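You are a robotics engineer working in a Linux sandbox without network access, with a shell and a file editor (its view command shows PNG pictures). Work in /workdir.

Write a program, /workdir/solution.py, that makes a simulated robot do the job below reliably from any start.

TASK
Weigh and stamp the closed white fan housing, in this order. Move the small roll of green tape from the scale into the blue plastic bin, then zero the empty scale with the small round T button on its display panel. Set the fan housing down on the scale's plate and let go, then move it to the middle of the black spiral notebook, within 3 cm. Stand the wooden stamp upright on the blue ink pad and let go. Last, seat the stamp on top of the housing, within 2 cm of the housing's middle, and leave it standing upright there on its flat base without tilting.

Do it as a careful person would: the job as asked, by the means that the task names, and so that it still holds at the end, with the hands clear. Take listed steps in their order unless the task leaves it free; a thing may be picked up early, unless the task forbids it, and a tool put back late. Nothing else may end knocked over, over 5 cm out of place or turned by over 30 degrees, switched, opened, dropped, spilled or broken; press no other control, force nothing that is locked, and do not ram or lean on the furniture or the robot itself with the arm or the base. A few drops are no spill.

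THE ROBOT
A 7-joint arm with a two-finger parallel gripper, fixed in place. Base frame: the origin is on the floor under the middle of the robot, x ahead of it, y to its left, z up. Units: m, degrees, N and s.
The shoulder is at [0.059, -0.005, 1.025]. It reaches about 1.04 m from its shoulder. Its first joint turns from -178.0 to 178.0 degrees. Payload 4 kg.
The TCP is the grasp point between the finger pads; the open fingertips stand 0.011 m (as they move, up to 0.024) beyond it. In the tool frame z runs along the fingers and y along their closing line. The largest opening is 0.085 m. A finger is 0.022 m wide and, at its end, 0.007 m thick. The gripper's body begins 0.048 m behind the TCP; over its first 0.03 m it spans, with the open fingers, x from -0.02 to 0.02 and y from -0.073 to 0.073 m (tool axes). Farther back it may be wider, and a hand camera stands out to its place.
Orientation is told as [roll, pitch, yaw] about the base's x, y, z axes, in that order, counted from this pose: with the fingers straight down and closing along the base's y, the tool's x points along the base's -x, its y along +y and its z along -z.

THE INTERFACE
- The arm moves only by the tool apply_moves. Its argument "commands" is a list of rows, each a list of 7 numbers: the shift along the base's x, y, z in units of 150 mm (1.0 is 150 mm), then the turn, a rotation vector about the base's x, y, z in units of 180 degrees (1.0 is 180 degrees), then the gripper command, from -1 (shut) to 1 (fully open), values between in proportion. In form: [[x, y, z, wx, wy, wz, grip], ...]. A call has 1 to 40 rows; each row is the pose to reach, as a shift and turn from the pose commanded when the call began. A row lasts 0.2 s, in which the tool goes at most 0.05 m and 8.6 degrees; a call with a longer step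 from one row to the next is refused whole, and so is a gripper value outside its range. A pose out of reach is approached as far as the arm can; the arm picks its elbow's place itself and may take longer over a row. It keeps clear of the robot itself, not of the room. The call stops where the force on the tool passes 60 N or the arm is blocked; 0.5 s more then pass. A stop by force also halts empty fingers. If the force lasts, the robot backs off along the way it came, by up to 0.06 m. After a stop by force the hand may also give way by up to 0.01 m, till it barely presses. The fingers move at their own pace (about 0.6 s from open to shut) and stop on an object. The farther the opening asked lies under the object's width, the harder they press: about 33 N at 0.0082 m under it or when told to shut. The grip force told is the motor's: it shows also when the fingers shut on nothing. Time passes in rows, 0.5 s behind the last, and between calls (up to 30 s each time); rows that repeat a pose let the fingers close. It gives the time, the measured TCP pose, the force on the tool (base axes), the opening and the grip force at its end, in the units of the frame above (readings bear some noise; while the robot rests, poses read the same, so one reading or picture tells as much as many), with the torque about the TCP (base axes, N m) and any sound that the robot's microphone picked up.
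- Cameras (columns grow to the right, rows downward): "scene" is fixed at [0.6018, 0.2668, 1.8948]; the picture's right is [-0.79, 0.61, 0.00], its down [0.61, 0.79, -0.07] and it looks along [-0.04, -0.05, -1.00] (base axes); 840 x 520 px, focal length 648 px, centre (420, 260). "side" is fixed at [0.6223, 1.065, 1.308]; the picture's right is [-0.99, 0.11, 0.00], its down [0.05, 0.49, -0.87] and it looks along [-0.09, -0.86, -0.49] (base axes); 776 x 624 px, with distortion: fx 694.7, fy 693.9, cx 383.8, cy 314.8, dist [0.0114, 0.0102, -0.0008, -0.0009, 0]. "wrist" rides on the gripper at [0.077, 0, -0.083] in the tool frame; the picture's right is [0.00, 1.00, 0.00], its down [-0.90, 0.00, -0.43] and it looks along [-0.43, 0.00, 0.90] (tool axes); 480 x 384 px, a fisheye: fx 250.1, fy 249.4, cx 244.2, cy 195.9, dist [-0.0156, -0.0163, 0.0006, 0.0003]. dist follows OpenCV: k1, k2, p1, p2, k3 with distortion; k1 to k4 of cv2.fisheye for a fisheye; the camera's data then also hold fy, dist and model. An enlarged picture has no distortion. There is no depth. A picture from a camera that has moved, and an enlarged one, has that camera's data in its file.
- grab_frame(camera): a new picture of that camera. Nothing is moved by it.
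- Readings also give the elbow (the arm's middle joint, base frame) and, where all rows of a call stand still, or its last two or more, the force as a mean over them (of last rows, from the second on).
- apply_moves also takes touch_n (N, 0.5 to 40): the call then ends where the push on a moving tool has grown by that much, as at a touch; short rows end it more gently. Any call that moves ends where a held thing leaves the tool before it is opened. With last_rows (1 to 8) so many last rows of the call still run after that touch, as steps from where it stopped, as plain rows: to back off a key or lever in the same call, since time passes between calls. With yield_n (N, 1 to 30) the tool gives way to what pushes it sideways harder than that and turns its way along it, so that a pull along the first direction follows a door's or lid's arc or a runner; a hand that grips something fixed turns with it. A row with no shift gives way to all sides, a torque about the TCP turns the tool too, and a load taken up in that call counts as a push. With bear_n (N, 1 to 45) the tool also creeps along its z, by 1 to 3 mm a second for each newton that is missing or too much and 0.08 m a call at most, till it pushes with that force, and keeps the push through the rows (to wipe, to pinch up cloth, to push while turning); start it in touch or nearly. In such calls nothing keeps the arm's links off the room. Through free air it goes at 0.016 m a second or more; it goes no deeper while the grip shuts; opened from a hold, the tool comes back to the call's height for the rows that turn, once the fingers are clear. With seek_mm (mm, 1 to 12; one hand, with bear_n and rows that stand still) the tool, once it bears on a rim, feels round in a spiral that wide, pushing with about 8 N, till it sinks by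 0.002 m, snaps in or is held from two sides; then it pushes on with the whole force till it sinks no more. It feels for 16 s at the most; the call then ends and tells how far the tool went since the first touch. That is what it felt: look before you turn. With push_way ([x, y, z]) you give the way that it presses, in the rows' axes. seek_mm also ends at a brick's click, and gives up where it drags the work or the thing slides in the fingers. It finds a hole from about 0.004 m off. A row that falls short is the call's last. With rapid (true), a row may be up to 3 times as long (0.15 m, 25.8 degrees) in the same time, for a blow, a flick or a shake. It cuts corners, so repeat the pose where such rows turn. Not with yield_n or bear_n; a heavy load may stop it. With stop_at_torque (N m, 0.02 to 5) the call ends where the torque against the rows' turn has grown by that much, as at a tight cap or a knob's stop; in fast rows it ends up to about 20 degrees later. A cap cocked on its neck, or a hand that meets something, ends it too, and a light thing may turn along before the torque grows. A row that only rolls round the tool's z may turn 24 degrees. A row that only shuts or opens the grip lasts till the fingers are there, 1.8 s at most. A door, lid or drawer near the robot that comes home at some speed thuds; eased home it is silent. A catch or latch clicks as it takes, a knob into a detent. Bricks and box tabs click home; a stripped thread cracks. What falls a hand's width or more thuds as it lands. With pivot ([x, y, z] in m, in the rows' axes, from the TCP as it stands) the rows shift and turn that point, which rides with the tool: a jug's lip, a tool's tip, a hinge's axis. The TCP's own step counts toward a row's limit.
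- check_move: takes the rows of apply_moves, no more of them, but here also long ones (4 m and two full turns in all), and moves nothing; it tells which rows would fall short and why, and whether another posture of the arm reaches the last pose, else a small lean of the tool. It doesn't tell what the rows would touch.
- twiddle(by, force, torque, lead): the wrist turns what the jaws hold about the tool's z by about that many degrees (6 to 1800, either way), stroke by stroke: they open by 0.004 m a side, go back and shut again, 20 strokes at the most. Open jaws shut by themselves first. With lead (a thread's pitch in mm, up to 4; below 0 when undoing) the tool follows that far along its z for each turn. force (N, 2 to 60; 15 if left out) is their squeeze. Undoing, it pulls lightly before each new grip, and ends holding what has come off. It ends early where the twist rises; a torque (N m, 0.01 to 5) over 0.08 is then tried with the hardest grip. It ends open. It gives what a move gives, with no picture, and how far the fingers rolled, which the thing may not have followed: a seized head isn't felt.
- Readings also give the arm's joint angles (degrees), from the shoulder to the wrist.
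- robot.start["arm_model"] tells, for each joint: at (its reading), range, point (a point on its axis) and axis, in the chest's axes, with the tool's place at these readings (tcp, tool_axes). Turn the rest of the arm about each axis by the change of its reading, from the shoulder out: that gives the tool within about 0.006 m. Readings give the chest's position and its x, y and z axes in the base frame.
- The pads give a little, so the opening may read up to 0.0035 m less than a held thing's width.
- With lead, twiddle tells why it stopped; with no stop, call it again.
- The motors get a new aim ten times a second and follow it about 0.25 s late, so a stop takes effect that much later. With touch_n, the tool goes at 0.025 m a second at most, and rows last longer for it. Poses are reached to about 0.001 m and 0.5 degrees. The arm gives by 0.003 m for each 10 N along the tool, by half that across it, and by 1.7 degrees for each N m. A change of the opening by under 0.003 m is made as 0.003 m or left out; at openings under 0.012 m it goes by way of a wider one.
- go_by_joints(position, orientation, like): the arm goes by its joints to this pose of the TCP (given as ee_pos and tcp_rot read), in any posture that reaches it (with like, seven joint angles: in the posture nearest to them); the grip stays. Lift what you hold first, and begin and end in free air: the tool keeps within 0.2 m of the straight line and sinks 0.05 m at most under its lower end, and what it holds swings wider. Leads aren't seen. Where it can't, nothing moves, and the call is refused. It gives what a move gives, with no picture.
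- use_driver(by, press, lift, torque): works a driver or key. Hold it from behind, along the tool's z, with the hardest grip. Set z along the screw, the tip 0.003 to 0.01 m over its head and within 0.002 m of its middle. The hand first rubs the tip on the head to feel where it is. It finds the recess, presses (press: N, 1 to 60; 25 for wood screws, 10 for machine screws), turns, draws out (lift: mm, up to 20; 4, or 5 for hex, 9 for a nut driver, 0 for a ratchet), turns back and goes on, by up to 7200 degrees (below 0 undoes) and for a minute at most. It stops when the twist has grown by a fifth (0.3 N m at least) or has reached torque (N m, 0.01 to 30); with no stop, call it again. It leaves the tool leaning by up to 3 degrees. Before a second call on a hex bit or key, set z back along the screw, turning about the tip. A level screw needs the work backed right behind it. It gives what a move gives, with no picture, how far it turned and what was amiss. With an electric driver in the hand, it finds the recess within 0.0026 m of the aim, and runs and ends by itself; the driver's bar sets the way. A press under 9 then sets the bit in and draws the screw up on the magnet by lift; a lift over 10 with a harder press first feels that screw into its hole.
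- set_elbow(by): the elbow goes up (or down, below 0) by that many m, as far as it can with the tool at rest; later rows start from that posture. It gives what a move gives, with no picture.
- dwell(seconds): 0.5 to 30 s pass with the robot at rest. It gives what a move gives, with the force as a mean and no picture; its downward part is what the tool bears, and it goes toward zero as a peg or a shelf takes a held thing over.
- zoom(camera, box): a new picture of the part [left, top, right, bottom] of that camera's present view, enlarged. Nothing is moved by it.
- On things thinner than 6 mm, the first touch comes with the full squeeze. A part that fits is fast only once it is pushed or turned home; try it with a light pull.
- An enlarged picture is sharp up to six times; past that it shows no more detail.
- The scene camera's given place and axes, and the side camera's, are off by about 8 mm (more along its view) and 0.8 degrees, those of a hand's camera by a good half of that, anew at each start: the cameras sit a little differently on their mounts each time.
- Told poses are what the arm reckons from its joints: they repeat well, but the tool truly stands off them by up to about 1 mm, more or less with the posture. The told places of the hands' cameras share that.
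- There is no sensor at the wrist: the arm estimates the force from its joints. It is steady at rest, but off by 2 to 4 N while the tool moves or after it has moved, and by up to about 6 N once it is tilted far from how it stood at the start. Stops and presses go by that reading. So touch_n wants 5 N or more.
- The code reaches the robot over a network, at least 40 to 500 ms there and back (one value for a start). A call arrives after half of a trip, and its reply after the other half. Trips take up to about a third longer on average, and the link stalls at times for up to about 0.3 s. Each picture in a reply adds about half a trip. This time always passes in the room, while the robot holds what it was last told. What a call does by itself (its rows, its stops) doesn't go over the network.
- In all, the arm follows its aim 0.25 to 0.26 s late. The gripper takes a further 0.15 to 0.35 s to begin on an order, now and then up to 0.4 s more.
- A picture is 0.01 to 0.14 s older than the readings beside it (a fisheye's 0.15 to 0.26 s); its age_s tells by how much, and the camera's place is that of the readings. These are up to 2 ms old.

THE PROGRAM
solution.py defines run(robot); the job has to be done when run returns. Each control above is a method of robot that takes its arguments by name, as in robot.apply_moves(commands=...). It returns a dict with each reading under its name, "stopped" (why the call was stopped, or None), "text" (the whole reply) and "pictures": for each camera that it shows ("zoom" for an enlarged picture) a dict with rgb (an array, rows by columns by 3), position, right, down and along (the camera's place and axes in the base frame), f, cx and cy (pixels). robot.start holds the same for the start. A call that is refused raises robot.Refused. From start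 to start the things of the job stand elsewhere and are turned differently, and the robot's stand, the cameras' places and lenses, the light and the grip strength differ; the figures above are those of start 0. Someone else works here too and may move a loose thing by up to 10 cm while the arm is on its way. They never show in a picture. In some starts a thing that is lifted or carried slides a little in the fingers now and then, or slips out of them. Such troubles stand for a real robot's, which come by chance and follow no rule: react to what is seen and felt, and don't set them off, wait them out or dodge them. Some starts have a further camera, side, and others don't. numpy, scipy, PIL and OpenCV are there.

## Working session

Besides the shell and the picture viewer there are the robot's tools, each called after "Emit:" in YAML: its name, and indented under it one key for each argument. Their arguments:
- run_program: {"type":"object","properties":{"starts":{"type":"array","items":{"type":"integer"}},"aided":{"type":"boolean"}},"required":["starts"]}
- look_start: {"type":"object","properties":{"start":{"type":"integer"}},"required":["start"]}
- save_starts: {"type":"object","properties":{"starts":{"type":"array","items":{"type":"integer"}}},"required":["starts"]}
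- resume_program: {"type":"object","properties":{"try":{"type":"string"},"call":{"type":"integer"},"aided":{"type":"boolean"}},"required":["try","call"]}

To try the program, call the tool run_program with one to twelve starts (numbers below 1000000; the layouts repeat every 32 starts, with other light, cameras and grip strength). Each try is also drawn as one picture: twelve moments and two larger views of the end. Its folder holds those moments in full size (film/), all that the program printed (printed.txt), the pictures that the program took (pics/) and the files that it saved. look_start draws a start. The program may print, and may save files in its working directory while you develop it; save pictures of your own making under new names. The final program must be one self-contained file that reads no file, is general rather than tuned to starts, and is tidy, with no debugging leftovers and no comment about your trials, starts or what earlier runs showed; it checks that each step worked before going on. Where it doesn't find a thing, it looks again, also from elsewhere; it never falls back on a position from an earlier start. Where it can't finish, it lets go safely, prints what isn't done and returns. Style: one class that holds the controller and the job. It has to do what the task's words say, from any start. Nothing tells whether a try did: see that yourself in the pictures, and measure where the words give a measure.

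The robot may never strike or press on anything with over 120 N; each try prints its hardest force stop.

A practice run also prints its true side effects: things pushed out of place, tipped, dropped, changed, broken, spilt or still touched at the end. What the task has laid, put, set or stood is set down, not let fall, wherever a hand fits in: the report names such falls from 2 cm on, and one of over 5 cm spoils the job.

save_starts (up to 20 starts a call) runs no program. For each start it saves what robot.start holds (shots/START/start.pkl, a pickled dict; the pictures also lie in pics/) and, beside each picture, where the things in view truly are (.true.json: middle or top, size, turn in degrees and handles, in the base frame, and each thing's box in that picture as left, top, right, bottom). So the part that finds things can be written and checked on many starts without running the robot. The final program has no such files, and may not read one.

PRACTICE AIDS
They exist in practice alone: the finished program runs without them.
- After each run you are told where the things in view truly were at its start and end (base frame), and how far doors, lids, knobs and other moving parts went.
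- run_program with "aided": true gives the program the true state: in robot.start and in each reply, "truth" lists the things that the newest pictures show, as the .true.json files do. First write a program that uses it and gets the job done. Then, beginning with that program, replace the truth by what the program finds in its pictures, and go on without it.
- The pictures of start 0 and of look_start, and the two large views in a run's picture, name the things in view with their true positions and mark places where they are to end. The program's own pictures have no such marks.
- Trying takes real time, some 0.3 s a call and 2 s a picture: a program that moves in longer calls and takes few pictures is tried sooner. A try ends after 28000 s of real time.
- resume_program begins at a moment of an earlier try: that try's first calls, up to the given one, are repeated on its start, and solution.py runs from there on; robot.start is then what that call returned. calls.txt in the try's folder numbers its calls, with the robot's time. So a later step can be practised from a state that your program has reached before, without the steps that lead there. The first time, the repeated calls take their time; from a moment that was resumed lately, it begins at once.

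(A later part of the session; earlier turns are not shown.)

```bash
cd /workdir && cat src/b_vision.py
```

```text
# ------------------------------------------------------------------------------------------ vision

GREEN, BLUE, WOOD, BENCH, PLAIN, WHITE, DARK, SPOT, SMOOTH, EDGE_COS, EDGE_SIN = range(11)


def patch(x, y, z, width, length, columns, rows):
    """A level grid of points."""
    return np.array([(x + dx * width, y + dy * length, z) for dx, dy in
                     product(np.linspace(-0.5, 0.5, columns), np.linspace(-0.5, 0.5, rows))])


def block(x, y, width, length, low, high, radius=0.0):
    return np.vstack([rectangle(x, y, z, width, length, radius) for z in (low, high)])


def spread(outline, step):
    return resample(outline, step)[0]


def build_models():
    """What each thing looks like, in its own frame.

    parts: convex pieces of its body; marks: outlines drawn on top of it; colours: (feature, weight, points)
    that the picture should show there, or not if the weight is negative; period: the turn after which it
    looks the same; rests: the ways in which it can lie.
    """
    x, top, left, right = np.array([
        (-0.0975, 0.014, -0.003, -0.032), (-0.08, 0.0164, 0.011, -0.023), (-0.07, 0.018, 0.017, -0.019),
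        (-0.06, 0.019, 0.0215, -0.017), (-0.05, 0.021, 0.0247, -0.0155), (-0.04, 0.022, 0.0265, -0.0155),
        (0.0, 0.0243, 0.0303, -0.0193), (0.022, 0.0244, 0.032, -0.0213), (0.069, 0.0244, 0.0336, -0.0224)]).T
    left, right = np.column_stack([x, left, top - 0.001]), np.column_stack([x, right, top - 0.001])
    fan = circle(0.069, 0.0056, 0.024, 0.028)
    shell = [np.vstack([left[a:b], right[a:b]]) for a, b in ((0, 2), (1, 4), (3, 6), (5, 9))] + [fan]
    spine = spread(np.linspace(left, right, 5)[1:4].mean(axis=0), 0.012)
    hub = frame((0.069, 0.0056, 0.0244))
    arc = np.radians(np.linspace(15, 75, 5))
    sector = np.vstack([np.column_stack([r * np.cos(arc), r * np.sin(arc), 0 * arc])[::way]
                        for r, way in ((0.0152, 1), (0.0072, -1))])
    sectors = [place(hub @ frame(turn=(0, 0, turn)), sector) for turn in range(0, 360, 90)]
    knob = np.vstack([circle(0, 0, z, r) for z, r in ((0.0465, 0.007), (0.058, 0.013), (0.068, 0.0143),
                                                      (0.076, 0.011))])
    lettering = patch(0.0046, 0.0454, 0.013, 0.048, 0.006, 7, 2)
    models = {
        "tape": dict(
            parts=[np.vstack([circle(0, 0, z, 0.031) for z in (0, 0.019)])],
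            marks=[circle(0, 0, 0.019, 0.0203), circle(0, 0, 0.019, 0.0173)], period=1,
            colours=[(GREEN, 2, circle(0, 0, 0.019, 0.0257)), (GREEN, -1, circle(0, 0, 0.01, 0.042)[::2]),
                     (GREEN, -1, circle(0, 0, 0.019, 0.014)[::3])]),
        "bin": dict(
            parts=[np.vstack([block(0, 0, 0.128, 0.164, 0.061, 0.066, 0.01), rectangle(0, 0, 0, 0.104, 0.139)])],
            marks=[rectangle(0, 0, 0.066, 0.1185, 0.1545, 0.005)], period=180,
            colours=[(BLUE, 2, spread(rectangle(0, 0, 0.066, 0.114, 0.150), 0.015)),
                     (BLUE, -2, spread(rectangle(0, 0, 0.05, 0.160, 0.200), 0.02))]),
        "scale": dict(
            parts=[block(0, 0, 0.1675, 0.217, 0.004, 0.018, 0.018)],
            marks=[rectangle(0, 0, 0.018, 0.1675, 0.217, 0.018), rectangle(0, -0.085, 0.018, 0.06, 0.024),
                   circle(*BUTTON, 0.009)], period=360,
            colours=[(PLAIN, 2, spread(rectangle(0, 0, 0.018, 0.148, 0.198, 0.01), 0.025)),
                     (PLAIN, -1, spread(rectangle(0, 0, 0.01, 0.196, 0.246), 0.03)),
                     (SPOT, 1, circle(*BUTTON, 0.006)[::6]), (DARK, -1, patch(0, 0.06, 0.018, 0.12, 0.05, 4, 2))]),
        "housing": dict(
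            parts=[np.vstack([part, part * (1, 1, 0.1)]) for part in shell],
            marks=[*sectors, circle(-0.054, 0.004, 0.021, 0.0028), np.vstack([right, fan[28:], fan[:9], left[::-1]])],
            period=360,
            colours=[(WHITE, 1.5, np.vstack([spine[spine[:, 0] < 0.05], place(hub, circle(0, 0, 0, 0.022)[::4])])),
                     (SMOOTH, 1, spine[abs(spine[:, 0]) < 0.042]),
                     (SPOT, 1.5, np.array([sector.mean(axis=0) for sector in sectors]))]),
        "notebook": dict(
            parts=[block(0.0022, 0, 0.1484, 0.2092, 0, 0.013)], marks=[], period=360,
            colours=[(DARK, 2, patch(0.002, 0, 0.013, 0.128, 0.19, 6, 6)),
                     (DARK, -1, spread(rectangle(0, 0, 0.006, 0.185, 0.24), 0.03)), (DARK, -0.7, lettering)]),
        "pad": dict(
            parts=[block(0, 0, 0.108, 0.071, 0, 0.014), block(0, 0.0725, 0.108, 0.07, 0, 0.005)],
            marks=[rectangle(0, 0, 0.014, 0.0992, 0.062)], period=360,
            colours=[(BLUE, 2, spread(rectangle(0, 0, 0.014, 0.086, 0.05), 0.014)),
                     (BLUE, -1.5, spread(rectangle(0, 0, 0.014, 0.114, 0.077), 0.018)),
                     (PLAIN, 1, patch(0, 0.073, 0.003, 0.08, 0.04, 4, 3))]),
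        "stamp": dict(
            parts=[block(0, 0, 0.0575, 0.0275, 0.005, 0.019, 0.002), knob,
                   np.vstack([circle(0, 0, z, 0.007) for z in (0.02, 0.047)])], marks=[], period=180,
            rests=[np.eye(4), frame((0, 0.03, 0.014), (90, 0, 0)), frame((-0.03, 0, 0.029), (0, 106, 0))],
            colours=[(WOOD, 1.5, patch(0, 0, 0.0185, 0.048, 0.018, 6, 3)), (WOOD, 1, circle(0, 0, 0.066, 0.008)[::6]),
                     (WOOD, -1.5, spread(rectangle(0, 0, 0.012, 0.082, 0.056), 0.012))]),
    }
    return {name: SimpleNamespace(**{"rests": [np.eye(4)], **model}) for name, model in models.items()}


MODELS = build_models()


def finger_marks(opening):
    """The outlines of the finger pads and of their light edge strips, in the tool frame."""
    strip = [(0.011, 0.0015, -0.003), (0.011, 0.0066, -0.003), (0.011, 0.0066, -0.0375), (0.011, 0.0015, -0.0375)]
    face = [(0.009, 0, 0), (-0.009, 0, 0), (-0.011, 0, -0.002), (-0.011, 0, -0.0375), (0.011, 0.0015, -0.0375),
            (0.011, 0.0015, -0.002)]
    return SimpleNamespace(parts=[], marks=[np.add(mark, (0, opening / 2, fingertip(opening))) * (1, side, 1)
                                            for mark in (strip, face) for side in (1, -1)])


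def ramp(value, low, high):
    return np.clip((value - low) / (high - low), 0, 1)


def balanced(rgb):
    """The picture without its colour cast, which is judged from what is nearly grey."""
    pixels = rgb[::4, ::4].reshape(-1, 3)
    grey = pixels[(pixels.min(axis=1) > 0.72 * pixels.max(axis=1) + 0.02) & (pixels.max(axis=1) < 0.95)]
    if len(grey) < 200:
        return rgb
    return np.minimum(rgb / np.median(grey / grey.mean(axis=1, keepdims=True), axis=0), 1)


def make_view(picture, correction=np.eye(4)):
    """A picture without distortion, with its camera's pose and a mask of the pixels that can be used."""
    pose = frame(picture["position"])
    pose[:3, :3] = np.column_stack([picture["right"], picture["down"], picture["along"]])
    rgb, focal, centre = picture["rgb"].astype(np.float32) / 255, picture["f"], (picture["cx"], picture["cy"])
    usable = np.ones(rgb.shape[:2], np.uint8)
    if picture.get("model") == "fisheye":
        lens = np.array([[focal, 0, centre[0]], [0, picture["fy"], centre[1]], [0, 0, 1]])
        size = (int(rgb.shape[1] * 1.75), int(rgb.shape[0] * 1.6))
        usable = cv2.circle(0 * usable, tuple(int(c) for c in centre), int(focal * 0.98), 1, -1)
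        focal, centre = focal * 1.2, (size[0] / 2, size[1] / 2)
        flat = np.array([[focal, 0, centre[0]], [0, focal, centre[1]], [0, 0, 1]])
        maps = cv2.fisheye.initUndistortRectifyMap(lens, np.array(picture["dist"], float), np.eye(3), flat, size,
                                                   cv2.CV_32FC1)
        rgb, usable = cv2.remap(rgb, *maps, cv2.INTER_CUBIC).clip(0, 1), cv2.remap(usable, *maps, cv2.INTER_NEAREST)
    usable = cv2.erode(usable, np.ones((5, 5), np.uint8), borderValue=0)
    return SimpleNamespace(rgb=balanced(cv2.GaussianBlur(rgb, (0, 0), 0.8)), usable=usable, pose=pose @ correction,
                           focal=focal, centre=np.array(centre))


def to_camera(view, points):
    return (points - view.pose[:3, 3]) @ view.pose[:3, :3]


def project(view, points):
    local = to_camera(view, points)
    return view.focal * local[..., :2] / np.maximum(local[..., 2:], 0.005) + view.centre


def pixel_size(view, point):
    return max(to_camera(view, point)[2], 0.05) / view.focal


def lookup(image, pixels):
    """The image's values at pixels; outside it, those of its border."""
    rows = np.clip(pixels[..., 1] + 0.5, 0, image.shape[0] - 1).astype(int)
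    return image[rows, np.clip(pixels[..., 0] + 0.5, 0, image.shape[1] - 1).astype(int)]


def silhouette(view, parts, margin=0):
    """A mask of the pixels that convex parts cover."""
    mask = np.zeros_like(view.usable)
    for part in parts:
        cv2.fillConvexPoly(mask, cv2.convexHull(project(view, part).round().astype(np.int32)), 1)
    return cv2.dilate(mask, np.ones((2 * margin + 1, 2 * margin + 1), np.uint8))


def without(view, parts, margin=3):
    """The view with what these parts hide left out."""
    return SimpleNamespace(**{**vars(view), "usable": view.usable & (1 - silhouette(view, parts, margin))})


def features(view, pixel):
    """Maps from -1 to 1 of each colour class, and of the edges' direction; 0 where the view is hidden."""
    hue, saturation, value = cv2.split(cv2.cvtColor(view.rgb, cv2.COLOR_RGB2HSV))
    saturation = saturation * value / (value + 0.05)
    coloured = ramp(saturation, 0.14, 0.28)
    plain = ramp(saturation, 0.38, 0.22)
    width = 2 * int(0.012 / pixel) + 1
    around = cv2.morphologyEx(value, cv2.MORPH_CLOSE, np.ones((width, width), np.uint8))
    blur = max(0.002 / pixel, 1.0)
    soft = cv2.GaussianBlur(view.rgb, (0, 0), blur)
    dx, dy = (cv2.Sobel(soft, -1, *order) * blur * 0.31 for order in ((1, 0), (0, 1)))
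    xx, yy, xy = (cv2.transform(square, np.ones((1, 3))) for square in (dx * dx, dy * dy, dx * dy))
    energy = xx + yy + 0.07 ** 2
    classes = [coloured * ramp(abs(wrap(hue - middle)), half + 8, half - 8)
               for middle, half in ((112, 32), (226, 24), (32, 17), (168, 24))]
    classes += [plain, plain * ramp(value, 0.45, 0.65), plain * ramp(value, 0.68, 0.5),
                ramp(value / (around + 0.02), 0.85, 0.6), 0.07 ** 2 / energy]
    maps = [2 * shade - 1 for shade in classes] + [(xx - yy) / energy, 2 * xy / energy]
    return np.stack(maps, axis=-1).astype(np.float32) * view.usable[..., None]


def contour(view, model, pose, step):
    """Points of a thing's silhouette and marks (in its frame), and the edge's normal in the picture at each."""
    pixels = [project(view, place(pose, part)).astype(np.float32) for part in model.parts]
    corners = [cv2.convexHull(part, returnPoints=False).ravel() for part in pixels]
    points, directions = [], []
    for index, outline in enumerate([part[hull] for part, hull in zip(model.parts, corners)] + model.marks):
        along, direction = resample(outline, step)
        keep = np.ones(len(along), bool)
        if index < len(pixels) > 1:
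            seen = project(view, place(pose, along))
            for other, (part, hull) in enumerate(zip(pixels, corners)):
                sides = np.roll(part[hull], -1, axis=0) - part[hull]
                inward = sides[:, ::-1] * (-1, 1) / (np.linalg.norm(sides, axis=1, keepdims=True) + 1e-9)
                depth = (seen @ inward.T - (part[hull] * inward).sum(axis=1)).min(axis=1)
                keep &= (depth < -0.3) | (other == index)
        points.append(along[keep])
        directions.append(direction[keep])
    points, directions = np.vstack(points), np.vstack(directions)
    tangent = project(view, place(pose, points + 1e-4 * directions)) - project(view, place(pose, points))
    return points, tangent[:, ::-1] * (1, -1) / (np.linalg.norm(tangent, axis=1, keepdims=True) + 1e-9)


def edges_near(view, pixels, normals, reach):
    """For each pixel: how far along its normal the likeliest edge lies, and how clear that is (0 to 1)."""
    steps = np.arange(-int(reach) - 2, int(reach) + 3)
    line = pixels[:, None] + steps[:, None] * normals[:, None]
    profile = sum(cv2.remap(view.rgb, (line + shift * normals[:, None, ::-1] * (1, -1)).astype(np.float32), None,
                            cv2.INTER_LINEAR) for shift in (-1.5, 0, 1.5)) / 3
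    slope = np.linalg.norm(profile[:, 2:] - profile[:, :-2], axis=-1)
    before, at, after = slope[:, :-2], slope[:, 1:-1], slope[:, 2:]
    clear = at ** 2 / (at ** 2 + 0.05 ** 2) * ((at >= before) & (at > after))
    rank = clear * at ** 0.3 * np.exp(-(steps[2:-2] / reach) ** 2)
    best = (np.arange(len(pixels)), rank.argmax(axis=1))
    fraction = (after - before)[best] / np.maximum(2 * (2 * at - before - after)[best], 1e-6)
    return steps[2:-2][best[1]] + fraction.clip(-0.5, 0.5), clear[best] * lookup(view.usable, line).min(axis=1)


def refine(view, model, pose, leeway, reaches=(0.006, 0.005, 0.004, 0.003, 0.002, 0.002), step=0.004):
    """Fit a thing's pose to the edges in a view; leeway is how far it may shift and turn along the base's axes."""
    start, state, leeway = pose, np.zeros(6), np.array(leeway, float)

    def posed(change):
        moved = frame(turn=change[3:] * leeway[3:]) @ start
        moved[:3, 3] = start[:3, 3] + change[:3] * leeway[:3]
        return moved

    for reach in reaches:
        reach = max(reach / pixel_size(view, pose[:3, 3]), 2.0)
        points, normals = contour(view, model, pose, step)
        pixels = project(view, place(pose, points))
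        offset, clear = edges_near(view, pixels, normals, reach)
        slopes = np.column_stack([((project(view, place(posed(state + nudge), points)) - pixels) * normals).sum(axis=1)
                                  for nudge in 0.01 * np.eye(6)]) / 0.01
        change = np.zeros(6)
        for scale in (0.8, 0.5, 0.3, 0.2):
            weight = 0.3 * clear / (1 + ((offset - slopes @ change) / (scale * reach)) ** 2) ** 2
            change = np.linalg.solve(slopes.T @ (weight[:, None] * slopes) + np.eye(6),
                                     slopes.T @ (weight * offset) - state)
        state = state + change
        pose = posed(state)
    return pose


def support(view, model, pose, step=0.004):
    """The share of a thing's visible contour that lies on edges, and the share that is visible."""
    points, normals = contour(view, model, pose, step)
    pixels = project(view, place(pose, points))
    reach = max(0.0015 / pixel_size(view, pose[:3, 3]), 1.5)
    offset, clear = edges_near(view, pixels, normals, 2 * reach)
    seen = lookup(view.usable, pixels)
    return (clear * np.exp(-(offset / reach) ** 2)).sum() / max(seen.sum(), 1), seen.mean()


def template(view, model, pose):
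    """The features that a thing at a pose should show: points (in its frame), features and weights."""
    points, normals = contour(view, model, pose, 0.012)
    angle = 2 * np.arctan2(normals[:, 1], normals[:, 0])
    total = sum(abs(weight) for _, weight, _ in model.colours)
    groups = [(spots, feature, np.full(len(spots), weight / total / len(spots) / 2))
              for feature, weight, spots in model.colours]
    groups += [(points, EDGE_COS, np.cos(angle) / len(points) / 2), (points, EDGE_SIN, np.sin(angle) / len(points) / 2)]
    return (np.vstack([spots for spots, _, _ in groups]),
            np.concatenate([np.full(len(spots), feature) for spots, feature, _ in groups]),
            np.concatenate([weights for _, _, weights in groups]))


def respond(view, maps, positions, offsets, channels):
    """The features at offsets from each of many positions."""
    local = to_camera(view, positions).astype(np.float32)[:, None] + (offsets @ view.pose[:3, :3]).astype(np.float32)
    scale = np.float32(view.focal) / np.maximum(local[..., 2], 0.005)
    column, row = (np.clip(local[..., axis] * scale + float(view.centre[axis] + 0.5), 0, maps.shape[1 - axis] - 1)
                   .astype(np.int32) for axis in (0, 1))
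    return maps.ravel()[(row * maps.shape[1] + column) * maps.shape[2] + channels]


def lattice(centre, radius, step):
    """Positions on a level grid, up to a distance from its centre."""
    steps = step * np.arange(-int(radius / step), int(radius / step) + 1)
    offsets = np.stack(np.meshgrid(steps, steps, [0]), axis=-1).reshape(-1, 3)
    return centre + offsets[np.linalg.norm(offsets, axis=1) <= radius]


def match(view, maps, model, positions, turns):
    """How well the features suit a thing with each turn (rows) at each position (columns)."""
    scores = []
    for turn in turns:
        points, channels, weights = template(view, model, frame(np.median(positions, axis=0)) @ turn)
        scores.append(respond(view, maps, positions, place(turn, points), channels) @ weights)
    return np.array(scores)


def search(view, maps, model, positions, rest, count=3):
    """The likeliest poses of a thing that rests in a given way at one of these positions, turned anyhow."""
    feature, _, spots = model.colours[0]
    positions = positions[(respond(view, maps, positions, place(rest, spots[::2]), feature) > 0).mean(axis=1) > 0.15]
    if not len(positions):
        return []
    yaws = np.arange(0, model.period if tilt_of(rest) < 1 else 360, 8.0)
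    scores, poses = match(view, maps, model, positions, [frame(turn=(0, 0, yaw)) @ rest for yaw in yaws]), []
    for _ in range(count):
        turn, spot = np.unravel_index(scores.argmax(), scores.shape)
        scores[np.ix_(abs(wrap(yaws - yaws[turn])) < 30, np.linalg.norm(positions - positions[spot], axis=1) < 0.025)] = -1
        near = lattice(positions[spot], 0.009, 0.0015)
        turns = [frame(turn=(0, 0, yaws[turn] + more)) @ rest for more in range(-8, 9, 2)]
        turn, spot = divmod(match(view, maps, model, near, turns).argmax(), len(near))
        poses.append(frame(near[spot]) @ turns[turn])
    return poses


def likeness(view, maps, model, pose):
    """How well a view shows a thing at a pose: up to 1 for its colours and 1 for its edges."""
    agreement = weights = 0
    for feature, weight, spots in model.colours:
        pixels = project(view, place(pose, spots))
        agreement += weight * lookup(maps[..., feature], pixels).mean()
        weights += abs(weight) * (lookup(view.usable, pixels).mean() + 0.05)
    on_edges, seen = support(view, model, pose)
    return (agreement / weights + on_edges) * ramp(seen, 0.1, 0.35)


def camera_error(view, hand, opening):
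    """The correction of the wrist camera's pose that puts the fingers where the picture shows them, or None."""
    model = finger_marks(opening)
    points, normals = contour(view, model, hand, 0.003)
    angle = 2 * np.arctan2(normals[:, 1], normals[:, 0])
    steps = np.arange(-0.012, 0.0125, 0.001)
    shifts = np.array(list(product(steps, steps, 1.5 * steps[::2]))) @ view.pose[:3, :3].T
    maps = features(view, 0.0012)
    scores = sum(respond(view, maps, shifts, place(hand, points), channel) @ weights
                 for channel, weights in ((EDGE_COS, np.cos(angle)), (EDGE_SIN, np.sin(angle))))
    seen = refine(view, model, frame(shifts[scores.argmax()]) @ hand, (0.004, 0.004, 0.004, 0.3, 0.3, 0.3),
                  (0.002, 0.0015, 0.001, 0.001), 0.0015)
    if support(view, model, seen, 0.0015)[0] < 0.6:
        return None
    return np.linalg.inv(view.pose) @ hand @ np.linalg.inv(seen) @ view.pose


def bare_bench(view, known):
    """A mask of the pixels that show the bench, thin wires and marks on it, or known parts."""
    bench = (features(view, 0.001)[..., BENCH] > 0).astype(np.uint8) | silhouette(view, known, 4)
    return cv2.morphologyEx(bench, cv2.MORPH_CLOSE, np.ones((7, 7), np.uint8)) & view.usable


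def standing_up(views, masks, ground):
    """Points of whatever hides, in one view, a piece of the ground that another view shows bare."""
    kernel = np.ones((5, 5), np.uint8)
    bare = np.any([lookup(cv2.erode(mask, kernel), project(view, ground)) for view, mask in zip(views, masks)], axis=0)
    points = []
    for view, mask in zip(views, masks):
        hidden = ground[bare & (lookup(cv2.erode(view.usable - mask, kernel), project(view, ground)) > 0)]
        rays = (view.pose[:3, 3] - hidden) / (view.pose[2, 3] - hidden[:, 2:])
        points += [hidden + height * rays for height in np.arange(0.008, 0.125, 0.004)]
    points = np.vstack(points)
    return points[~np.any([lookup(mask, project(view, points)) for view, mask in zip(views, masks)], axis=0)]
```

```bash
cd /workdir && sed -n 1,330p src/c_job.py
```

```text
# ----------------------------------------------------------------------------------------- the job

class StampingJob:
    """The controller and the job."""

    def __init__(self, robot):
        self.robot = robot
        self.bench = BENCH_HEIGHT
        self.correction = np.eye(4)
        self.where = {}
        self.obstacles = np.empty((0, 3))
        self.blocked = []
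        self.grip = WIDEST
        self.held = self.in_hand = self.taken_at = None
        self.clicked = False
        self.note(robot.start)
        model = robot.start["arm_model"]
        joints = np.array(model["point"]) + robot.start["chest position"]
        self.shoulder = np.array([*joints[0, :2], joints[1, 2]])
        self.reach = np.linalg.norm(joints[3] - joints[1]) + np.linalg.norm(joints[5] - joints[3])
        self.hand_length = np.linalg.norm(np.subtract(model["tcp"], model["point"][5]))

    # Moving

    def note(self, reply):
        """Take in the readings of a reply, and notice if the held thing is gone."""
        self.reading = reply
        self.pose = frame(reply["ee_pos"])
        self.pose[:3, :3] = Rotation.from_euler("xyz", reply["tcp_rot"], degrees=True).as_matrix() * (-1, 1, -1)
        self.width = reply["width"]
        self.clicked |= "click" in str(reply.get("heard", ""))
        if self.held and (not self.gripping(self.held) or "left the tool" in (reply["stopped"] or "")):
            print(f"The {self.held} slipped out of the fingers.")
            fallen = self.pose @ self.in_hand
            fallen[2, 3] = self.ground(self.held, fallen[None, :3, 3])[0]
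            self.where[self.held], self.held = fallen, None

    def gripping(self, name):
        return abs(self.width - OPENING[name][1]) < 0.01

    def azimuth(self, points):
        offset = np.asarray(points)[..., :2] - self.shoulder[:2]
        return np.degrees(np.arctan2(offset[..., 1], offset[..., 0]))

    def wrist(self, poses):
        """Where the wrist joint stands from the shoulder."""
        return poses[..., :3, 3] - self.hand_length * poses[..., :3, 2] - self.shoulder

    def within_reach(self, pose, margin=0.006):
        """The pose, drawn towards the robot as far as is needed to reach it."""
        wrist = self.wrist(pose)
        out = np.linalg.norm(wrist[:2])
        excess = out - np.sqrt((self.reach - margin) ** 2 - wrist[2] ** 2)
        return frame((*(-wrist[:2] / out * max(excess, 0)), 0)) @ pose

    def path(self, goals, step):
        """Row poses through the goals, eased in and out, with the last joint kept off its ends."""
        knots = []
        for pose in [self.pose, *goals]:
            heading, lean = heading_and_lean(pose)
            twist = 0 if knots else self.reading["joint angles"][6]
            heading = self.azimuth(pose[:3, 3]) + twist + wrap(heading - self.azimuth(pose[:3, 3]) - twist)
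            knots.append([*pose[:3, 3], heading, *lean])
        knots = np.array(knots)
        change = np.diff(knots, axis=0)
        rows = np.maximum(np.linalg.norm(change[:, :3], axis=1) / step, np.linalg.norm(change[:, 3:], axis=1) / 7.5)
        ends = np.concatenate([[0], np.cumsum(rows + 1e-6)])
        count = int(np.ceil(ends[-1])) + 3
        speed = np.minimum(4, np.minimum(np.arange(count) + 1, np.arange(count, 0, -1)))
        way = ends[-1] * np.cumsum(speed) / speed.sum()
        values = np.column_stack([np.interp(way, ends, column) for column in knots.T])
        return [self.within_reach(hand_pose(row[:3], row[3], row[4:])) for row in values]

    def follow(self, poses, **options):
        """Run rows through these poses; tells why the arm stopped short, if it did."""
        while poses:
            turns = Rotation.from_matrix([pose[:3, :3] @ self.pose[:3, :3].T for pose in poses[:40]])
            turns = turns.as_rotvec() / np.pi
            count = int(np.cumprod(np.linalg.norm(turns, axis=1) < 0.9).sum())
            rows = [[*(pose[:3, 3] - self.pose[:3, 3]) / 0.15, *turn, 2 * self.grip / WIDEST - 1]
                    for pose, turn in zip(poses[:count], turns)]
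            self.note(self.robot.apply_moves(commands=np.array(rows).tolist(), **options))
            if self.reading["stopped"]:
                return self.reading["stopped"]
            if apart(self.pose, poses[count - 1]) > 0.008:
                return "it fell short"
            poses = poses[count:]
        return None

    def move(self, *goals, step=0.04, **options):
        poses = self.path(goals, step)
        return self.follow(poses + poses[-1:], **options)

        self.grip = float(np.clip(opening, 0, WIDEST))
        self.follow([self.pose] * 2)

    def clear_height(self, goal):
        """How high the TCP has to go so that the hand and its load pass over everything on the way to a pose."""
        load = [place(self.in_hand, box_points(self.held))] if self.held else []
        poses = np.array(self.path([goal], 0.03))
        poses[:, 2, 3] = 0
        points = place(poses, np.vstack(hand_parts(self.width) + load)).reshape(-1, 3)
        tops = np.full(len(points), self.bench + (0.02 if self.held == "stamp" else 0.09))
        for name, pose in self.where.items():
            if name != self.held:
                near = over(name, frame(pose[:3, 3], (0, 0, yaw_of(pose))), points, 0.035)
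                tops[near] = np.maximum(tops[near], place(pose, box_points(name))[:, 2].max())
        if len(self.obstacles):
            near = cKDTree(self.obstacles[:, :2]).query(points[:, :2], distance_upper_bound=0.02)[0] < 1
            tops[near] = np.maximum(tops[near], self.obstacles[:, 2].max())
        return (tops - points[:, 2]).max() + 0.022

    def travel(self, goal):
        """Go to a pose over the tops of the things; it ends early if the held thing is lost."""
        held = self.held
        for extra in (0, 0.06):
            height = self.clear_height(goal) + extra
            via = [raised(pose, height - pose[2, 3]) for pose in (self.pose, goal) if pose[2, 3] < height]
            stopped = self.move(*via, goal, step=0.03 if held else 0.04)
            if not stopped or self.held != held:
                return
        raise RuntimeError(f"the arm could not get through ({stopped})")

    # Seeing

    def view(self, camera):
        """A new picture; from the wrist, without what the hand hides."""
        picture = self.robot.grab_frame(camera=camera)["pictures"][camera]
        if camera != "wrist":
            return make_view(picture)
        fingers_and_palm = hand_parts(self.width)[:7]
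        return without(make_view(picture, self.correction), [place(self.pose, part) for part in fingers_and_palm])

    def bodies(self, names):
        """The convex parts of these things, where they now are."""
        return [place(self.pose @ self.in_hand if name == self.held else self.where[name], part)
                for name in names for part in MODELS[name].parts]

    def ground(self, name, positions):
        """The height of what a thing would rest on at each position."""
        heights = np.full(len(positions), self.bench)
        for other in list(SEAT)[:list(SIZE).index(name)] if name in OPENING else []:
            if other in self.where and other != self.held:
                on = over(other, self.where[other], positions)
                heights[on] = np.maximum(heights[on], self.where[other][2, 3] + SEAT[other][2])
        return heights

    def find(self, view, name, centre, radius, rise=0.005):
        """The pose of a thing that a view shows near a point, or None; rise is how unsure its height is."""
        model, last = MODELS[name], self.where.get(name)
        maps = features(view, pixel_size(view, centre))
        positions = lattice(centre, radius, max(0.004, min(SIZE[name][:2]) / 20))
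        positions[:, 2] = self.ground(name, positions)
        poses = [refine(view, model, pose, (0.008, 0.008, rise, 0, 0, 6))
                 for rest in model.rests for pose in search(view, maps, model, positions, rest)]
        favour = np.zeros(len(poses))
        if last is not None:
            for index, pose in enumerate(poses):
                if tilt_of(pose) < 1:
                    alike = round(wrap(yaw_of(last) - yaw_of(pose)) / model.period) * model.period
                    poses[index] = pose @ frame(turn=(0, 0, alike))
            poses.append(refine(view, model, last, (0.003, 0.003, rise, 0, 0, 2), (0.004, 0.003, 0.002, 0.002)))
            favour = np.append([0.15 * (apart(pose, last) < 0.035) for pose in poses[:-1]], 0.2)
        scores = np.array([likeness(view, maps, model, pose) for pose in poses])
        if not (scores > RECOGNISED).any():
            return None
        return poses[np.argmax(np.where(scores > RECOGNISED, scores + favour, 0))]

    def look(self, name, view=None, **options):
        """Update a thing's pose from the wrist camera; tells whether it was seen."""
        level = self.where[name][2, 3]
        on_top = [other for other in OPENING if other != name and other in self.where and (
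            other == self.held or self.where[other][2, 3] > level + 0.008
            and over(name, self.where[name], self.where[other][:3, 3]))]
        view = without(view or self.view("wrist"), self.bodies(on_top), 5)
        pose = self.find(view, name, self.where[name][:3, 3], 0.13, **options)
        if pose is not None:
            self.where[name] = pose
        return pose is not None

    def survey(self, camera, names):
        """Look for things all over the bench in a new picture; gives the names of those found."""
        view, found = self.view(camera), []
        middle = np.array([self.shoulder[0] + 0.45, self.shoulder[1], self.bench])
        for name in names:
            pose = self.find(view, name, middle, 0.9, rise=0.015)
            if pose is not None and np.linalg.norm(pose[:2, 3] - self.shoulder[:2]) < self.reach + 0.25:
                self.where[name] = raised(pose, self.ground(name, pose[None, :3, 3])[0]
                                          - place(pose, box_points(name))[:, 2].min())
                found.append(name)
        return found

    def viewpoint(self, point, plumb=False):
        """A hand pose from which the wrist camera has a point in full view; if plumb, from straight above it."""
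        azimuth = self.azimuth(point)
        out = np.array([np.cos(np.radians(azimuth)), np.sin(np.radians(azimuth))])
        height = 0.21 if self.held else 0.16
        for lean in range(0, 50, 5):
            pose = hand_pose(point, azimuth, lean * out)
            if plumb:
                pose = raised(pose, 0.27) @ frame(-np.array(CAMERA))
            else:
                pose = frame((*(-0.035 * out), 0)) @ backed(pose, height / np.cos(np.radians(lean)) ** 0.5)
            if np.linalg.norm(self.wrist(pose)) < self.reach - 0.03:
                break
        return self.within_reach(pose)

    def inspect(self, name, **options):
        """Go and look at a thing from close by; if it is not there, look for it from elsewhere."""
        def seen():
            self.travel(self.viewpoint(self.where[name][:3, 3]))
            return self.look(name, **options)

        if not self.held:
            self.grip = WIDEST
        if name in self.where and seen():
            return
        wanted = [other for other in SIZE if other != self.held and (other == name or other in SEAT)]
        for azimuth in (None, -20, 15, 50, 85):
            if azimuth is not None:
                spot = place(frame(self.shoulder, (0, 0, azimuth)), (0.5, 0, self.bench + 0.12 - self.shoulder[2]))
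                self.travel(self.viewpoint(spot))
            if name in self.survey("wrist", [name]) and seen() or name in self.survey("scene", wanted) and seen():
                return
        raise RuntimeError(f"the {name} was not found")

    def calibrate(self):
        """Correct the wrist camera's place by the sight of the fingers, then measure the bench's height."""
        here = self.pose
        for shift in (0, 0.06, -0.06):
            self.travel(frame((0, shift, 0)) @ here)
            view = make_view(self.robot.grab_frame(camera="wrist")["pictures"]["wrist"])
            correction = camera_error(view, self.pose, self.width)
            if correction is not None:
                break
        else:
            raise RuntimeError("the wrist camera could not be calibrated")
        self.correction = correction
        self.inspect("scale", rise=0.02)
        rise = self.where["scale"][2, 3] - self.bench
        self.bench += rise
        self.where.update({name: raised(pose, rise) for name, pose in self.where.items() if name != "scale"})

    def map_obstacles(self, name):
        """Find what stands up from the bench beside a thing, with further looks from where something may."""
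        self.obstacles = np.empty((0, 3))
        centre = place(self.where[name], (0, 0, SIZE[name][2] / 2))
        centre[2] = self.bench
        if self.ground(name, centre[None])[0] > self.bench:
            return
        known = self.bodies(self.where)
        views = [self.view("wrist")]
        masks = [bare_bench(views[0], known)]
        axes = self.where[name][:3, 1::-1].T
        across = axes[np.argmin(abs(axes[:, 2]) > 0.5)] * (1, 1, 0)
        for side in (across, -across):
            beside = project(views[0], lattice(centre + 0.045 * side, 0.05, 0.004))
            if lookup(views[0].usable - masks[0], beside).mean() > 0.02:
                for distance in (0.05, 0.1):
                    self.travel(self.viewpoint(centre + distance * side, plumb=True))
                    views.append(self.view("wrist"))
                    masks.append(bare_bench(views[-1], known))
        self.obstacles = standing_up(views, masks, lattice(centre, 0.14, 0.003))

    def track_load(self, view):
        """Update how the held thing sits in the fingers; tells whether it was seen there."""
        model, pivot = MODELS[self.held], frame(self.pose[:3, 3])
        offset = np.linalg.inv(pivot) @ self.pose @ self.in_hand
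        turned = SimpleNamespace(parts=[place(offset, part) for part in model.parts],
                                 marks=[place(offset, mark) for mark in model.marks])
        fits = [refine(view, turned, frame(pivot[:3, 3], pitch * self.pose[:3, 1]), (0.003, 0.003, 0.003, 4, 4, 4))
                for pitch in (0, -10, 10, -20, 20)]
        scores = [support(view, turned, fit)[0] + 0.05 * (fit is fits[0]) for fit in fits]
        fit = fits[np.argmax(scores)]
        if max(scores) > 0.55 and apart(fit, pivot) > 0.003:
            self.in_hand = np.linalg.inv(self.pose) @ fit @ offset
        return max(scores) > 0.4

    # Planning

    def strain(self, poses):
        """How ill each hand pose suits the arm."""
        heading, lean = heading_and_lean(poses)
        twist = abs(wrap(heading - self.azimuth(poses[:, :3, 3])))
        wrist = self.wrist(poses)
        spare = self.reach - np.linalg.norm(wrist, axis=1)
        return (penalty(twist - 50, 60) + penalty(twist - 120, 3) + penalty(0.03 - spare, 0.015)
                + penalty(0.01 - spare, 0.0005) + penalty(0.24 - np.linalg.norm(wrist[:, :2], axis=1), 0.02)
                + penalty(np.linalg.norm(lean, axis=1), 35))

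    def crowding(self, poses, points, but, floor):
        """How near points that ride on each pose come to the things (but these), to obstacles and to a floor."""
        points = place(poses, points)
        gaps = [distance_to(name, pose, points).min(axis=1) for name, pose in self.where.items()
                if name not in but and np.linalg.norm(poses[:, :2, 3] - pose[:2, 3], axis=1).min() < 0.4]
        cost = sum(penalty(0.012 - gap, 0.004) for gap in gaps) + penalty(floor - points[..., 2].min(axis=1), 0.0003)
        if len(self.obstacles):
            gaps = cKDTree(self.obstacles).query(points, distance_upper_bound=0.02)[0]
            cost += penalty(0.012 - gaps.min(axis=1), 0.004) + penalty(0.005 - gaps, 0.002).sum(axis=1)
        return cost

    def rate(self, poses, awkward, opening, but, floor, count):
        """The costs of hand poses, with crowding counted for the most promising and the others ruled out."""
        cost = awkward + self.strain(poses)
        chosen = np.argsort(cost)[:count]
        total = np.full(len(cost), np.inf)
        total[chosen] = cost[chosen] + self.crowding(poses[chosen], np.vstack(hand_parts(opening)), but, floor + 0.002)
        return total

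    def beneath(self, name):
        """A thing and those that it rests on."""
        pose = self.where[name]
        return {name} | {other for other in SEAT if other in self.where and other != "bin"
                         and self.where[other][2, 3] < pose[2, 3] and over(other, self.where[other], pose[:3, 3], 0.008)}

    def plan_setting(self, name, target, grasp):
        """The pose in which a thing, so held, is best set on the target, and its cost."""
        spots, awkward = placements(target)
        spots = self.where[target] @ spots
        floor = spots[:, 2, 3].min()
        if target == "bin":
            out = np.radians(self.azimuth(spots[0, :3, 3]))
            tips = [frame((0, 0, 0.031 * np.sin(np.radians(tip))), tip * np.array([np.sin(out), -np.cos(out), 0]))
                    @ frame(turn=(0, 0, turn)) for tip in range(0, 26, 5) for turn in range(0, 360, 10)]
            awkward = (awkward[:, None] + [penalty(tilt_of(tip), 10) for tip in tips]).ravel()
            spots = (np.array([frame(spot[:3, 3]) for spot in spots])[:, None] @ np.array(tips)).reshape(-1, 4, 4)
            but = {name}
```

```bash
cd /workdir && sed -n '331,$p' src/c_job.py; cat src/z_dev.py
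```

```text
        else:
            but = {name} | self.beneath(target)
            awkward = awkward + self.crowding(spots, box_points(name), but, 0)
        cost = self.rate(spots @ grasp, awkward, OPENING[name][1] + 0.012, but, floor, 3000)
        return spots[cost.argmin()], cost.min()

    def plan_grasp(self, name, target):
        """The hand pose, in the thing's frame, that best suits both taking it and setting it on the target."""
        poses, awkward = grasps(name)
        pose = self.where[name]
        for blocked in self.blocked:
            awkward = awkward + [20 * (apart(hand, blocked) < 0.012) for hand in pose @ poses]
        floor = self.ground(name, pose[None, :3, 3])[0]
        cost = self.rate(pose @ poses, awkward, OPENING[name][0], self.beneath(name), floor, len(poses))
        best, least, alike = None, np.inf, {}
        for index in np.argsort(cost)[:120]:
            if cost[index] >= least:
                break
            key = tuple(np.round(np.linalg.inv(poses[index])[:3, 2:], 3).ravel()) if name == "tape" else index
            if key not in alike:
                alike[key] = self.plan_setting(name, target, poses[index])[1]
            if cost[index] + alike[key] < least:
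                best, least = poses[index], cost[index] + alike[key]
        return best

    # Handling

    def pick(self, name, target):
        """Take up a thing that has just been inspected; tells whether it is in the hand."""
        self.map_obstacles(name)
        before, grasp = self.where[name], self.plan_grasp(name, target)
        self.grip = OPENING[name][0]
        self.travel(backed(before @ grasp, 0.075))
        stopped = self.move(backed(before @ grasp, 0.045), step=0.005, touch_n=10)
        if not stopped and (not self.look(name) or apart(self.where[name], before) > 0.012):
            return False
        goal = self.where[name] @ grasp
        if stopped or self.move(backed(goal, 0.04), goal, step=0.005, touch_n=8):
            self.blocked.append(goal)
            self.move(backed(self.pose, 0.05), step=0.02)
            return False
        self.set_grip(0)
        if not self.gripping(name):
            self.blocked.append(goal)
            self.withdraw(name)
            return False
        self.held, self.taken_at, self.in_hand = name, self.pose, np.linalg.inv(self.pose) @ self.where[name]
        self.move(backed(self.pose, 0.02), step=0.01)
        return self.held is not None

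    def withdraw(self, name):
        """Open the fingers round a thing and take them away from it."""
        self.set_grip(self.width + 0.012 if name == "tape" else OPENING[name][0])
        back = backed(self.pose, 0.03)
        self.move(back, raised(back, 0.04), step=0.02)

    def lower(self, goal):
        """Lower the held thing until it touches, at about a hand pose; tells whether it touched."""
        return bool(self.move(raised(goal, 0.012), step=0.005, touch_n=7)
                    or self.move(raised(goal, -0.012), step=0.0015, touch_n=5)) and self.held is not None

    def release(self):
        name, self.held = self.held, None
        pose = self.pose @ self.in_hand
        self.where[name] = frame((*pose[:2, 3], self.ground(name, pose[None, :3, 3])[0]), (0, 0, yaw_of(pose)))
        self.withdraw(name)

    def put(self, name, target):
        """Carry the held thing to the target and set it down; tells whether it was let go there."""
        for _ in range(5):
            before = self.where[target]
            spot = self.plan_setting(name, target, np.linalg.inv(self.in_hand))[0]
            self.travel(raised(spot, 0.08 if target == "bin" else 0.03) @ np.linalg.inv(self.in_hand))
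            if not self.held:
                return False
            view = self.view("wrist")
            self.track_load(view)
            if self.look(target, view) and apart(self.where[target], before) < SEAT_TOLERANCE[target] / 2:
                self.where[target] = before
                goal = spot @ np.linalg.inv(self.in_hand)
                if self.lower(goal) and self.pose[2, 3] < goal[2, 3] + 0.009:
                    self.release()
                    return True
            if self.held:
                self.inspect(target)
            if not self.held:
                return False
        self.put_back()
        return False

    def put_back(self):
        """Set the held thing down where it was taken."""
        self.travel(raised(self.taken_at, 0.03))
        if self.held:
            self.lower(self.taken_at)
        if self.held:
            self.release()

    def seated(self, name, target):
        """Whether a thing is known to stand upright in its place on the target."""
        offset = place(np.linalg.inv(self.where[target]), self.where[name][:3, 3]) - SEAT[target]
        return np.hypot(*offset[:2]) < SEAT_TOLERANCE[target] and abs(offset[2]) < 0.012 and tilt_of(self.where[name]) < 5

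    def confirm(self, name, target):
        """Look at a thing and its target, and tell whether it stands in its place there."""
        self.inspect(name)
        if not self.look(target):
            self.inspect(target)
        return self.seated(name, target)

    def bring(self, name, target):
        """Move a thing onto a target and let go of it, as often as it takes until it is seen to stand there."""
        self.blocked = []
        for _ in range(8):
            self.inspect(target)
            self.inspect(name)
            if target == "housing" and tilt_of(self.where[name]) > 45:
                self.bring(name, "pad")
            elif self.pick(name, target) and self.put(name, target) and self.confirm(name, target):
                return
        raise RuntimeError(f"the {name} could not be set on the {target}")

    def tare(self):
        """Press the T button with the shut fingertips, a little deeper each time until it clicks."""
        self.clicked = False
        for _ in range(4):
            self.inspect("scale")
            before = self.where["scale"]
            self.grip = 0
            self.travel(raised(self.on_button(), 0.03))
            if not self.look("scale") or apart(self.where["scale"], before) > 0.012:
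                continue
            goal = self.on_button()
            self.move(raised(goal, 0.006), step=0.01)
            self.move(raised(goal, -0.008), step=0.001, touch_n=7)
            touch = self.pose
            for depth in (0.003, 0.006, 0.009):
                self.move(raised(touch, -depth), step=0.001)
                if self.clicked:
                    break
            self.move(raised(goal, 0.05), step=0.02)
            if self.clicked:
                return
        raise RuntimeError("the T button did not click")

    def on_button(self):
        """The hand pose in which the shut fingertips rest on the T button."""
        top = place(self.where["scale"], BUTTON)
        return backed(hand_pose(top, self.azimuth(top)), fingertip(0))

    def stamp_housing(self):
        """Seat the inked stamp on the housing, making sure that this still lies in the middle of the notebook."""
        for _ in range(3):
            if not self.confirm("housing", "notebook"):
                self.bring("housing", "notebook")
            self.bring("stamp", "housing")
            if self.confirm("housing", "notebook"):
                return
            self.bring("stamp", "pad")
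        raise RuntimeError("the housing did not stay in the middle of the notebook")

    def work(self):
        steps = {
            "move the tape into the bin": lambda: self.bring("tape", "bin"),
            "zero the scale": self.tare,
            "weigh the housing": lambda: self.bring("housing", "scale"),
            "move the housing to the notebook": lambda: self.bring("housing", "notebook"),
            "stand the stamp on the ink pad": lambda: self.bring("stamp", "pad"),
            "seat the stamp on the housing": self.stamp_housing,
        }
        try:
            self.survey("scene", SIZE)
            self.calibrate()
            for task in list(steps):
                steps[task]()
                del steps[task]
            print("The job is done.")
        except (RuntimeError, self.robot.Refused) as trouble:
            print(f"Stopped: {trouble}. Not done: {'; '.join(steps)}.")
            self.stand_down()

    def stand_down(self):
        """Put down what is held, and take the hand out of the way."""
        try:
            if self.held:
                self.put_back()
            self.move(raised(self.pose, max(self.bench + 0.2 - self.pose[2, 3], 0)))
        except (RuntimeError, self.robot.Refused) as trouble:
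            print(f"The hand could not be cleared: {trouble}.")


def run(robot):
    StampingJob(robot).work()

import pickle,time,traceback
LOG=open('dev.txt','w')
def log(*a):
    LOG.write(' '.join(str(x) for x in a)+'\n'); LOG.flush()
NAMES={'insulating tape':'tape','parts bin':'bin','closed fan housing':'housing','log book':'notebook','rubber stamp':'stamp'}
def truth_poses(truth):
    out={}
    for t in truth:
        if t['name'] in NAMES:
            n=NAMES[t['name']]; p=frame((*t['centre'][:2],t['centre'][2]-SIZE[n][2]/2),(0,0,t['yaw']))
            if n=='bin': p=p@frame((0,-0.004,0))
            out[n]=(p,t.get('tilt',0))
        elif t['name']=='bench scale pan': out['scale']=(frame(t['top'],(0,0,t['yaw']))@frame((0,-0.018,-0.018)),0)
        elif t['name']=='ink pad' and 'top' in t: out['pad']=(frame(t['top'],(0,0,t['yaw']))@frame((0,0,-0.014)),0)
    return out
_likeness=likeness; SC=[]
def likeness(*a):
    SC.append(_likeness(*a)); return SC[-1]
class Spy:
    def __init__(s,r): s.r=r; s.last=None; s.n=0
    def __getattr__(s,k): return getattr(s.r,k)
    def grab_frame(s,**k):
        s.n+=1; s.last=s.r.grab_frame(**k); return s.last
    def apply_moves(s,**k):
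        s.n+=1; return s.r.apply_moves(**k)
class Dev(StampingJob):
    def __init__(s,robot):
        s.log=[]; super().__init__(Spy(robot))
    def follow(s,poses,**k):
        r=super().follow(poses,**k); o=s.reading
        log(f"  #{s.robot.n} t={o['t']} n={len(poses)} {k or ''} ee={o['ee_pos']} err={np.round((s.pose[:3,3]-poses[-1][:3,3])*1000,1)} w={o['width']} F={o['contact_force']} j={np.round(o['joint angles']).astype(int).tolist()} {'STOP '+r[:90] if r else ''} {'HEARD '+str(o['heard']) if o.get('heard') else ''}")
        return r
    def view(s,camera):
        v=super().view(camera); o=s.robot.last
        s.log.append(dict(name=camera,pic=o['pictures'][camera],pose=s.pose,width=s.width,held=s.held,in_hand=s.in_hand,truth=o.get('truth',[]),t=s.reading['t'],where=dict(s.where),correction=s.correction,bench=s.bench))
        return v
    def find(s,view,name,c,r,**k):
        SC.clear(); t0=time.time(); last=s.where.get(name); p=super().find(view,name,c,r,**k)
        s.log[-1]['name']=name; s.log[-1]['found']=p
        T=truth_poses(s.robot.last.get('truth',[])); m=f"find {name} pic{len(s.log)-1} {np.round(SC,2)} {time.time()-t0:.1f}s"
        if p is None: m+=' NOTFOUND'
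        else:
            m+=f" at {np.round(p[:3,3],4)} yaw {yaw_of(p):.0f} tilt {tilt_of(p):.0f}"
            if last is not None: m+=f" d={apart(p,last)*1000:.1f}"
            if name in T:
                e=(place(p,(0,0,SIZE[name][2]/2))-place(T[name][0],(0,0,SIZE[name][2]/2)))*1000; m+=f" ERR {np.round(e,1)} truetilt {T[name][1]}"+(' BIGERR' if np.linalg.norm(e)>(40 if r>0.5 else 4.5) else '')
        log(m); return p
    def track_load(s,v):
        a=s.in_hand; r=super().track_load(v); log('track',s.held,r,f'{apart(a,s.in_hand)*1000:.1f} tilt {tilt_of(s.pose@s.in_hand):.0f}'); return r
    def map_obstacles(s,n):
        super().map_obstacles(n); log('obstacles',n,len(s.obstacles)); s.log[-1]['obstacles']=s.obstacles
    def plan_grasp(s,n,t):
        t0=time.time(); g=super().plan_grasp(n,t); h,l=heading_and_lean(g); log('grasp',n,np.round(g[:3,3],3),f'head {h:.0f} lean',np.round(l),f'{time.time()-t0:.1f}s'); return g
    def bring(s,n,t):
        log('BRING',n,t); super().bring(n,t)
    def pick(s,n,t):
        r=super().pick(n,t); log('pick',n,r or 'PICKFAIL'); return r
    def put(s,n,t):
        r=super().put(n,t); log('put',n,r or 'PUTFAIL'); return r
    def confirm(s,n,t):
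        r=super().confirm(n,t); log('confirm',n,t,r or 'UNSEATED',np.round((place(np.linalg.inv(s.where[t]),s.where[n][:3,3])-SEAT[t])*1000,1)); return r
    def calibrate(s):
        super().calibrate(); log('calibrated',np.round(s.correction[:3,3]*1000,1),'bench',round(s.bench,4))
def run(robot):
    j=Dev(robot)
    try: j.work()
    except Exception: log('CRASH',traceback.format_exc()); print('CRASH')
    finally: pickle.dump(j.log,open('log.pkl','wb'))
```

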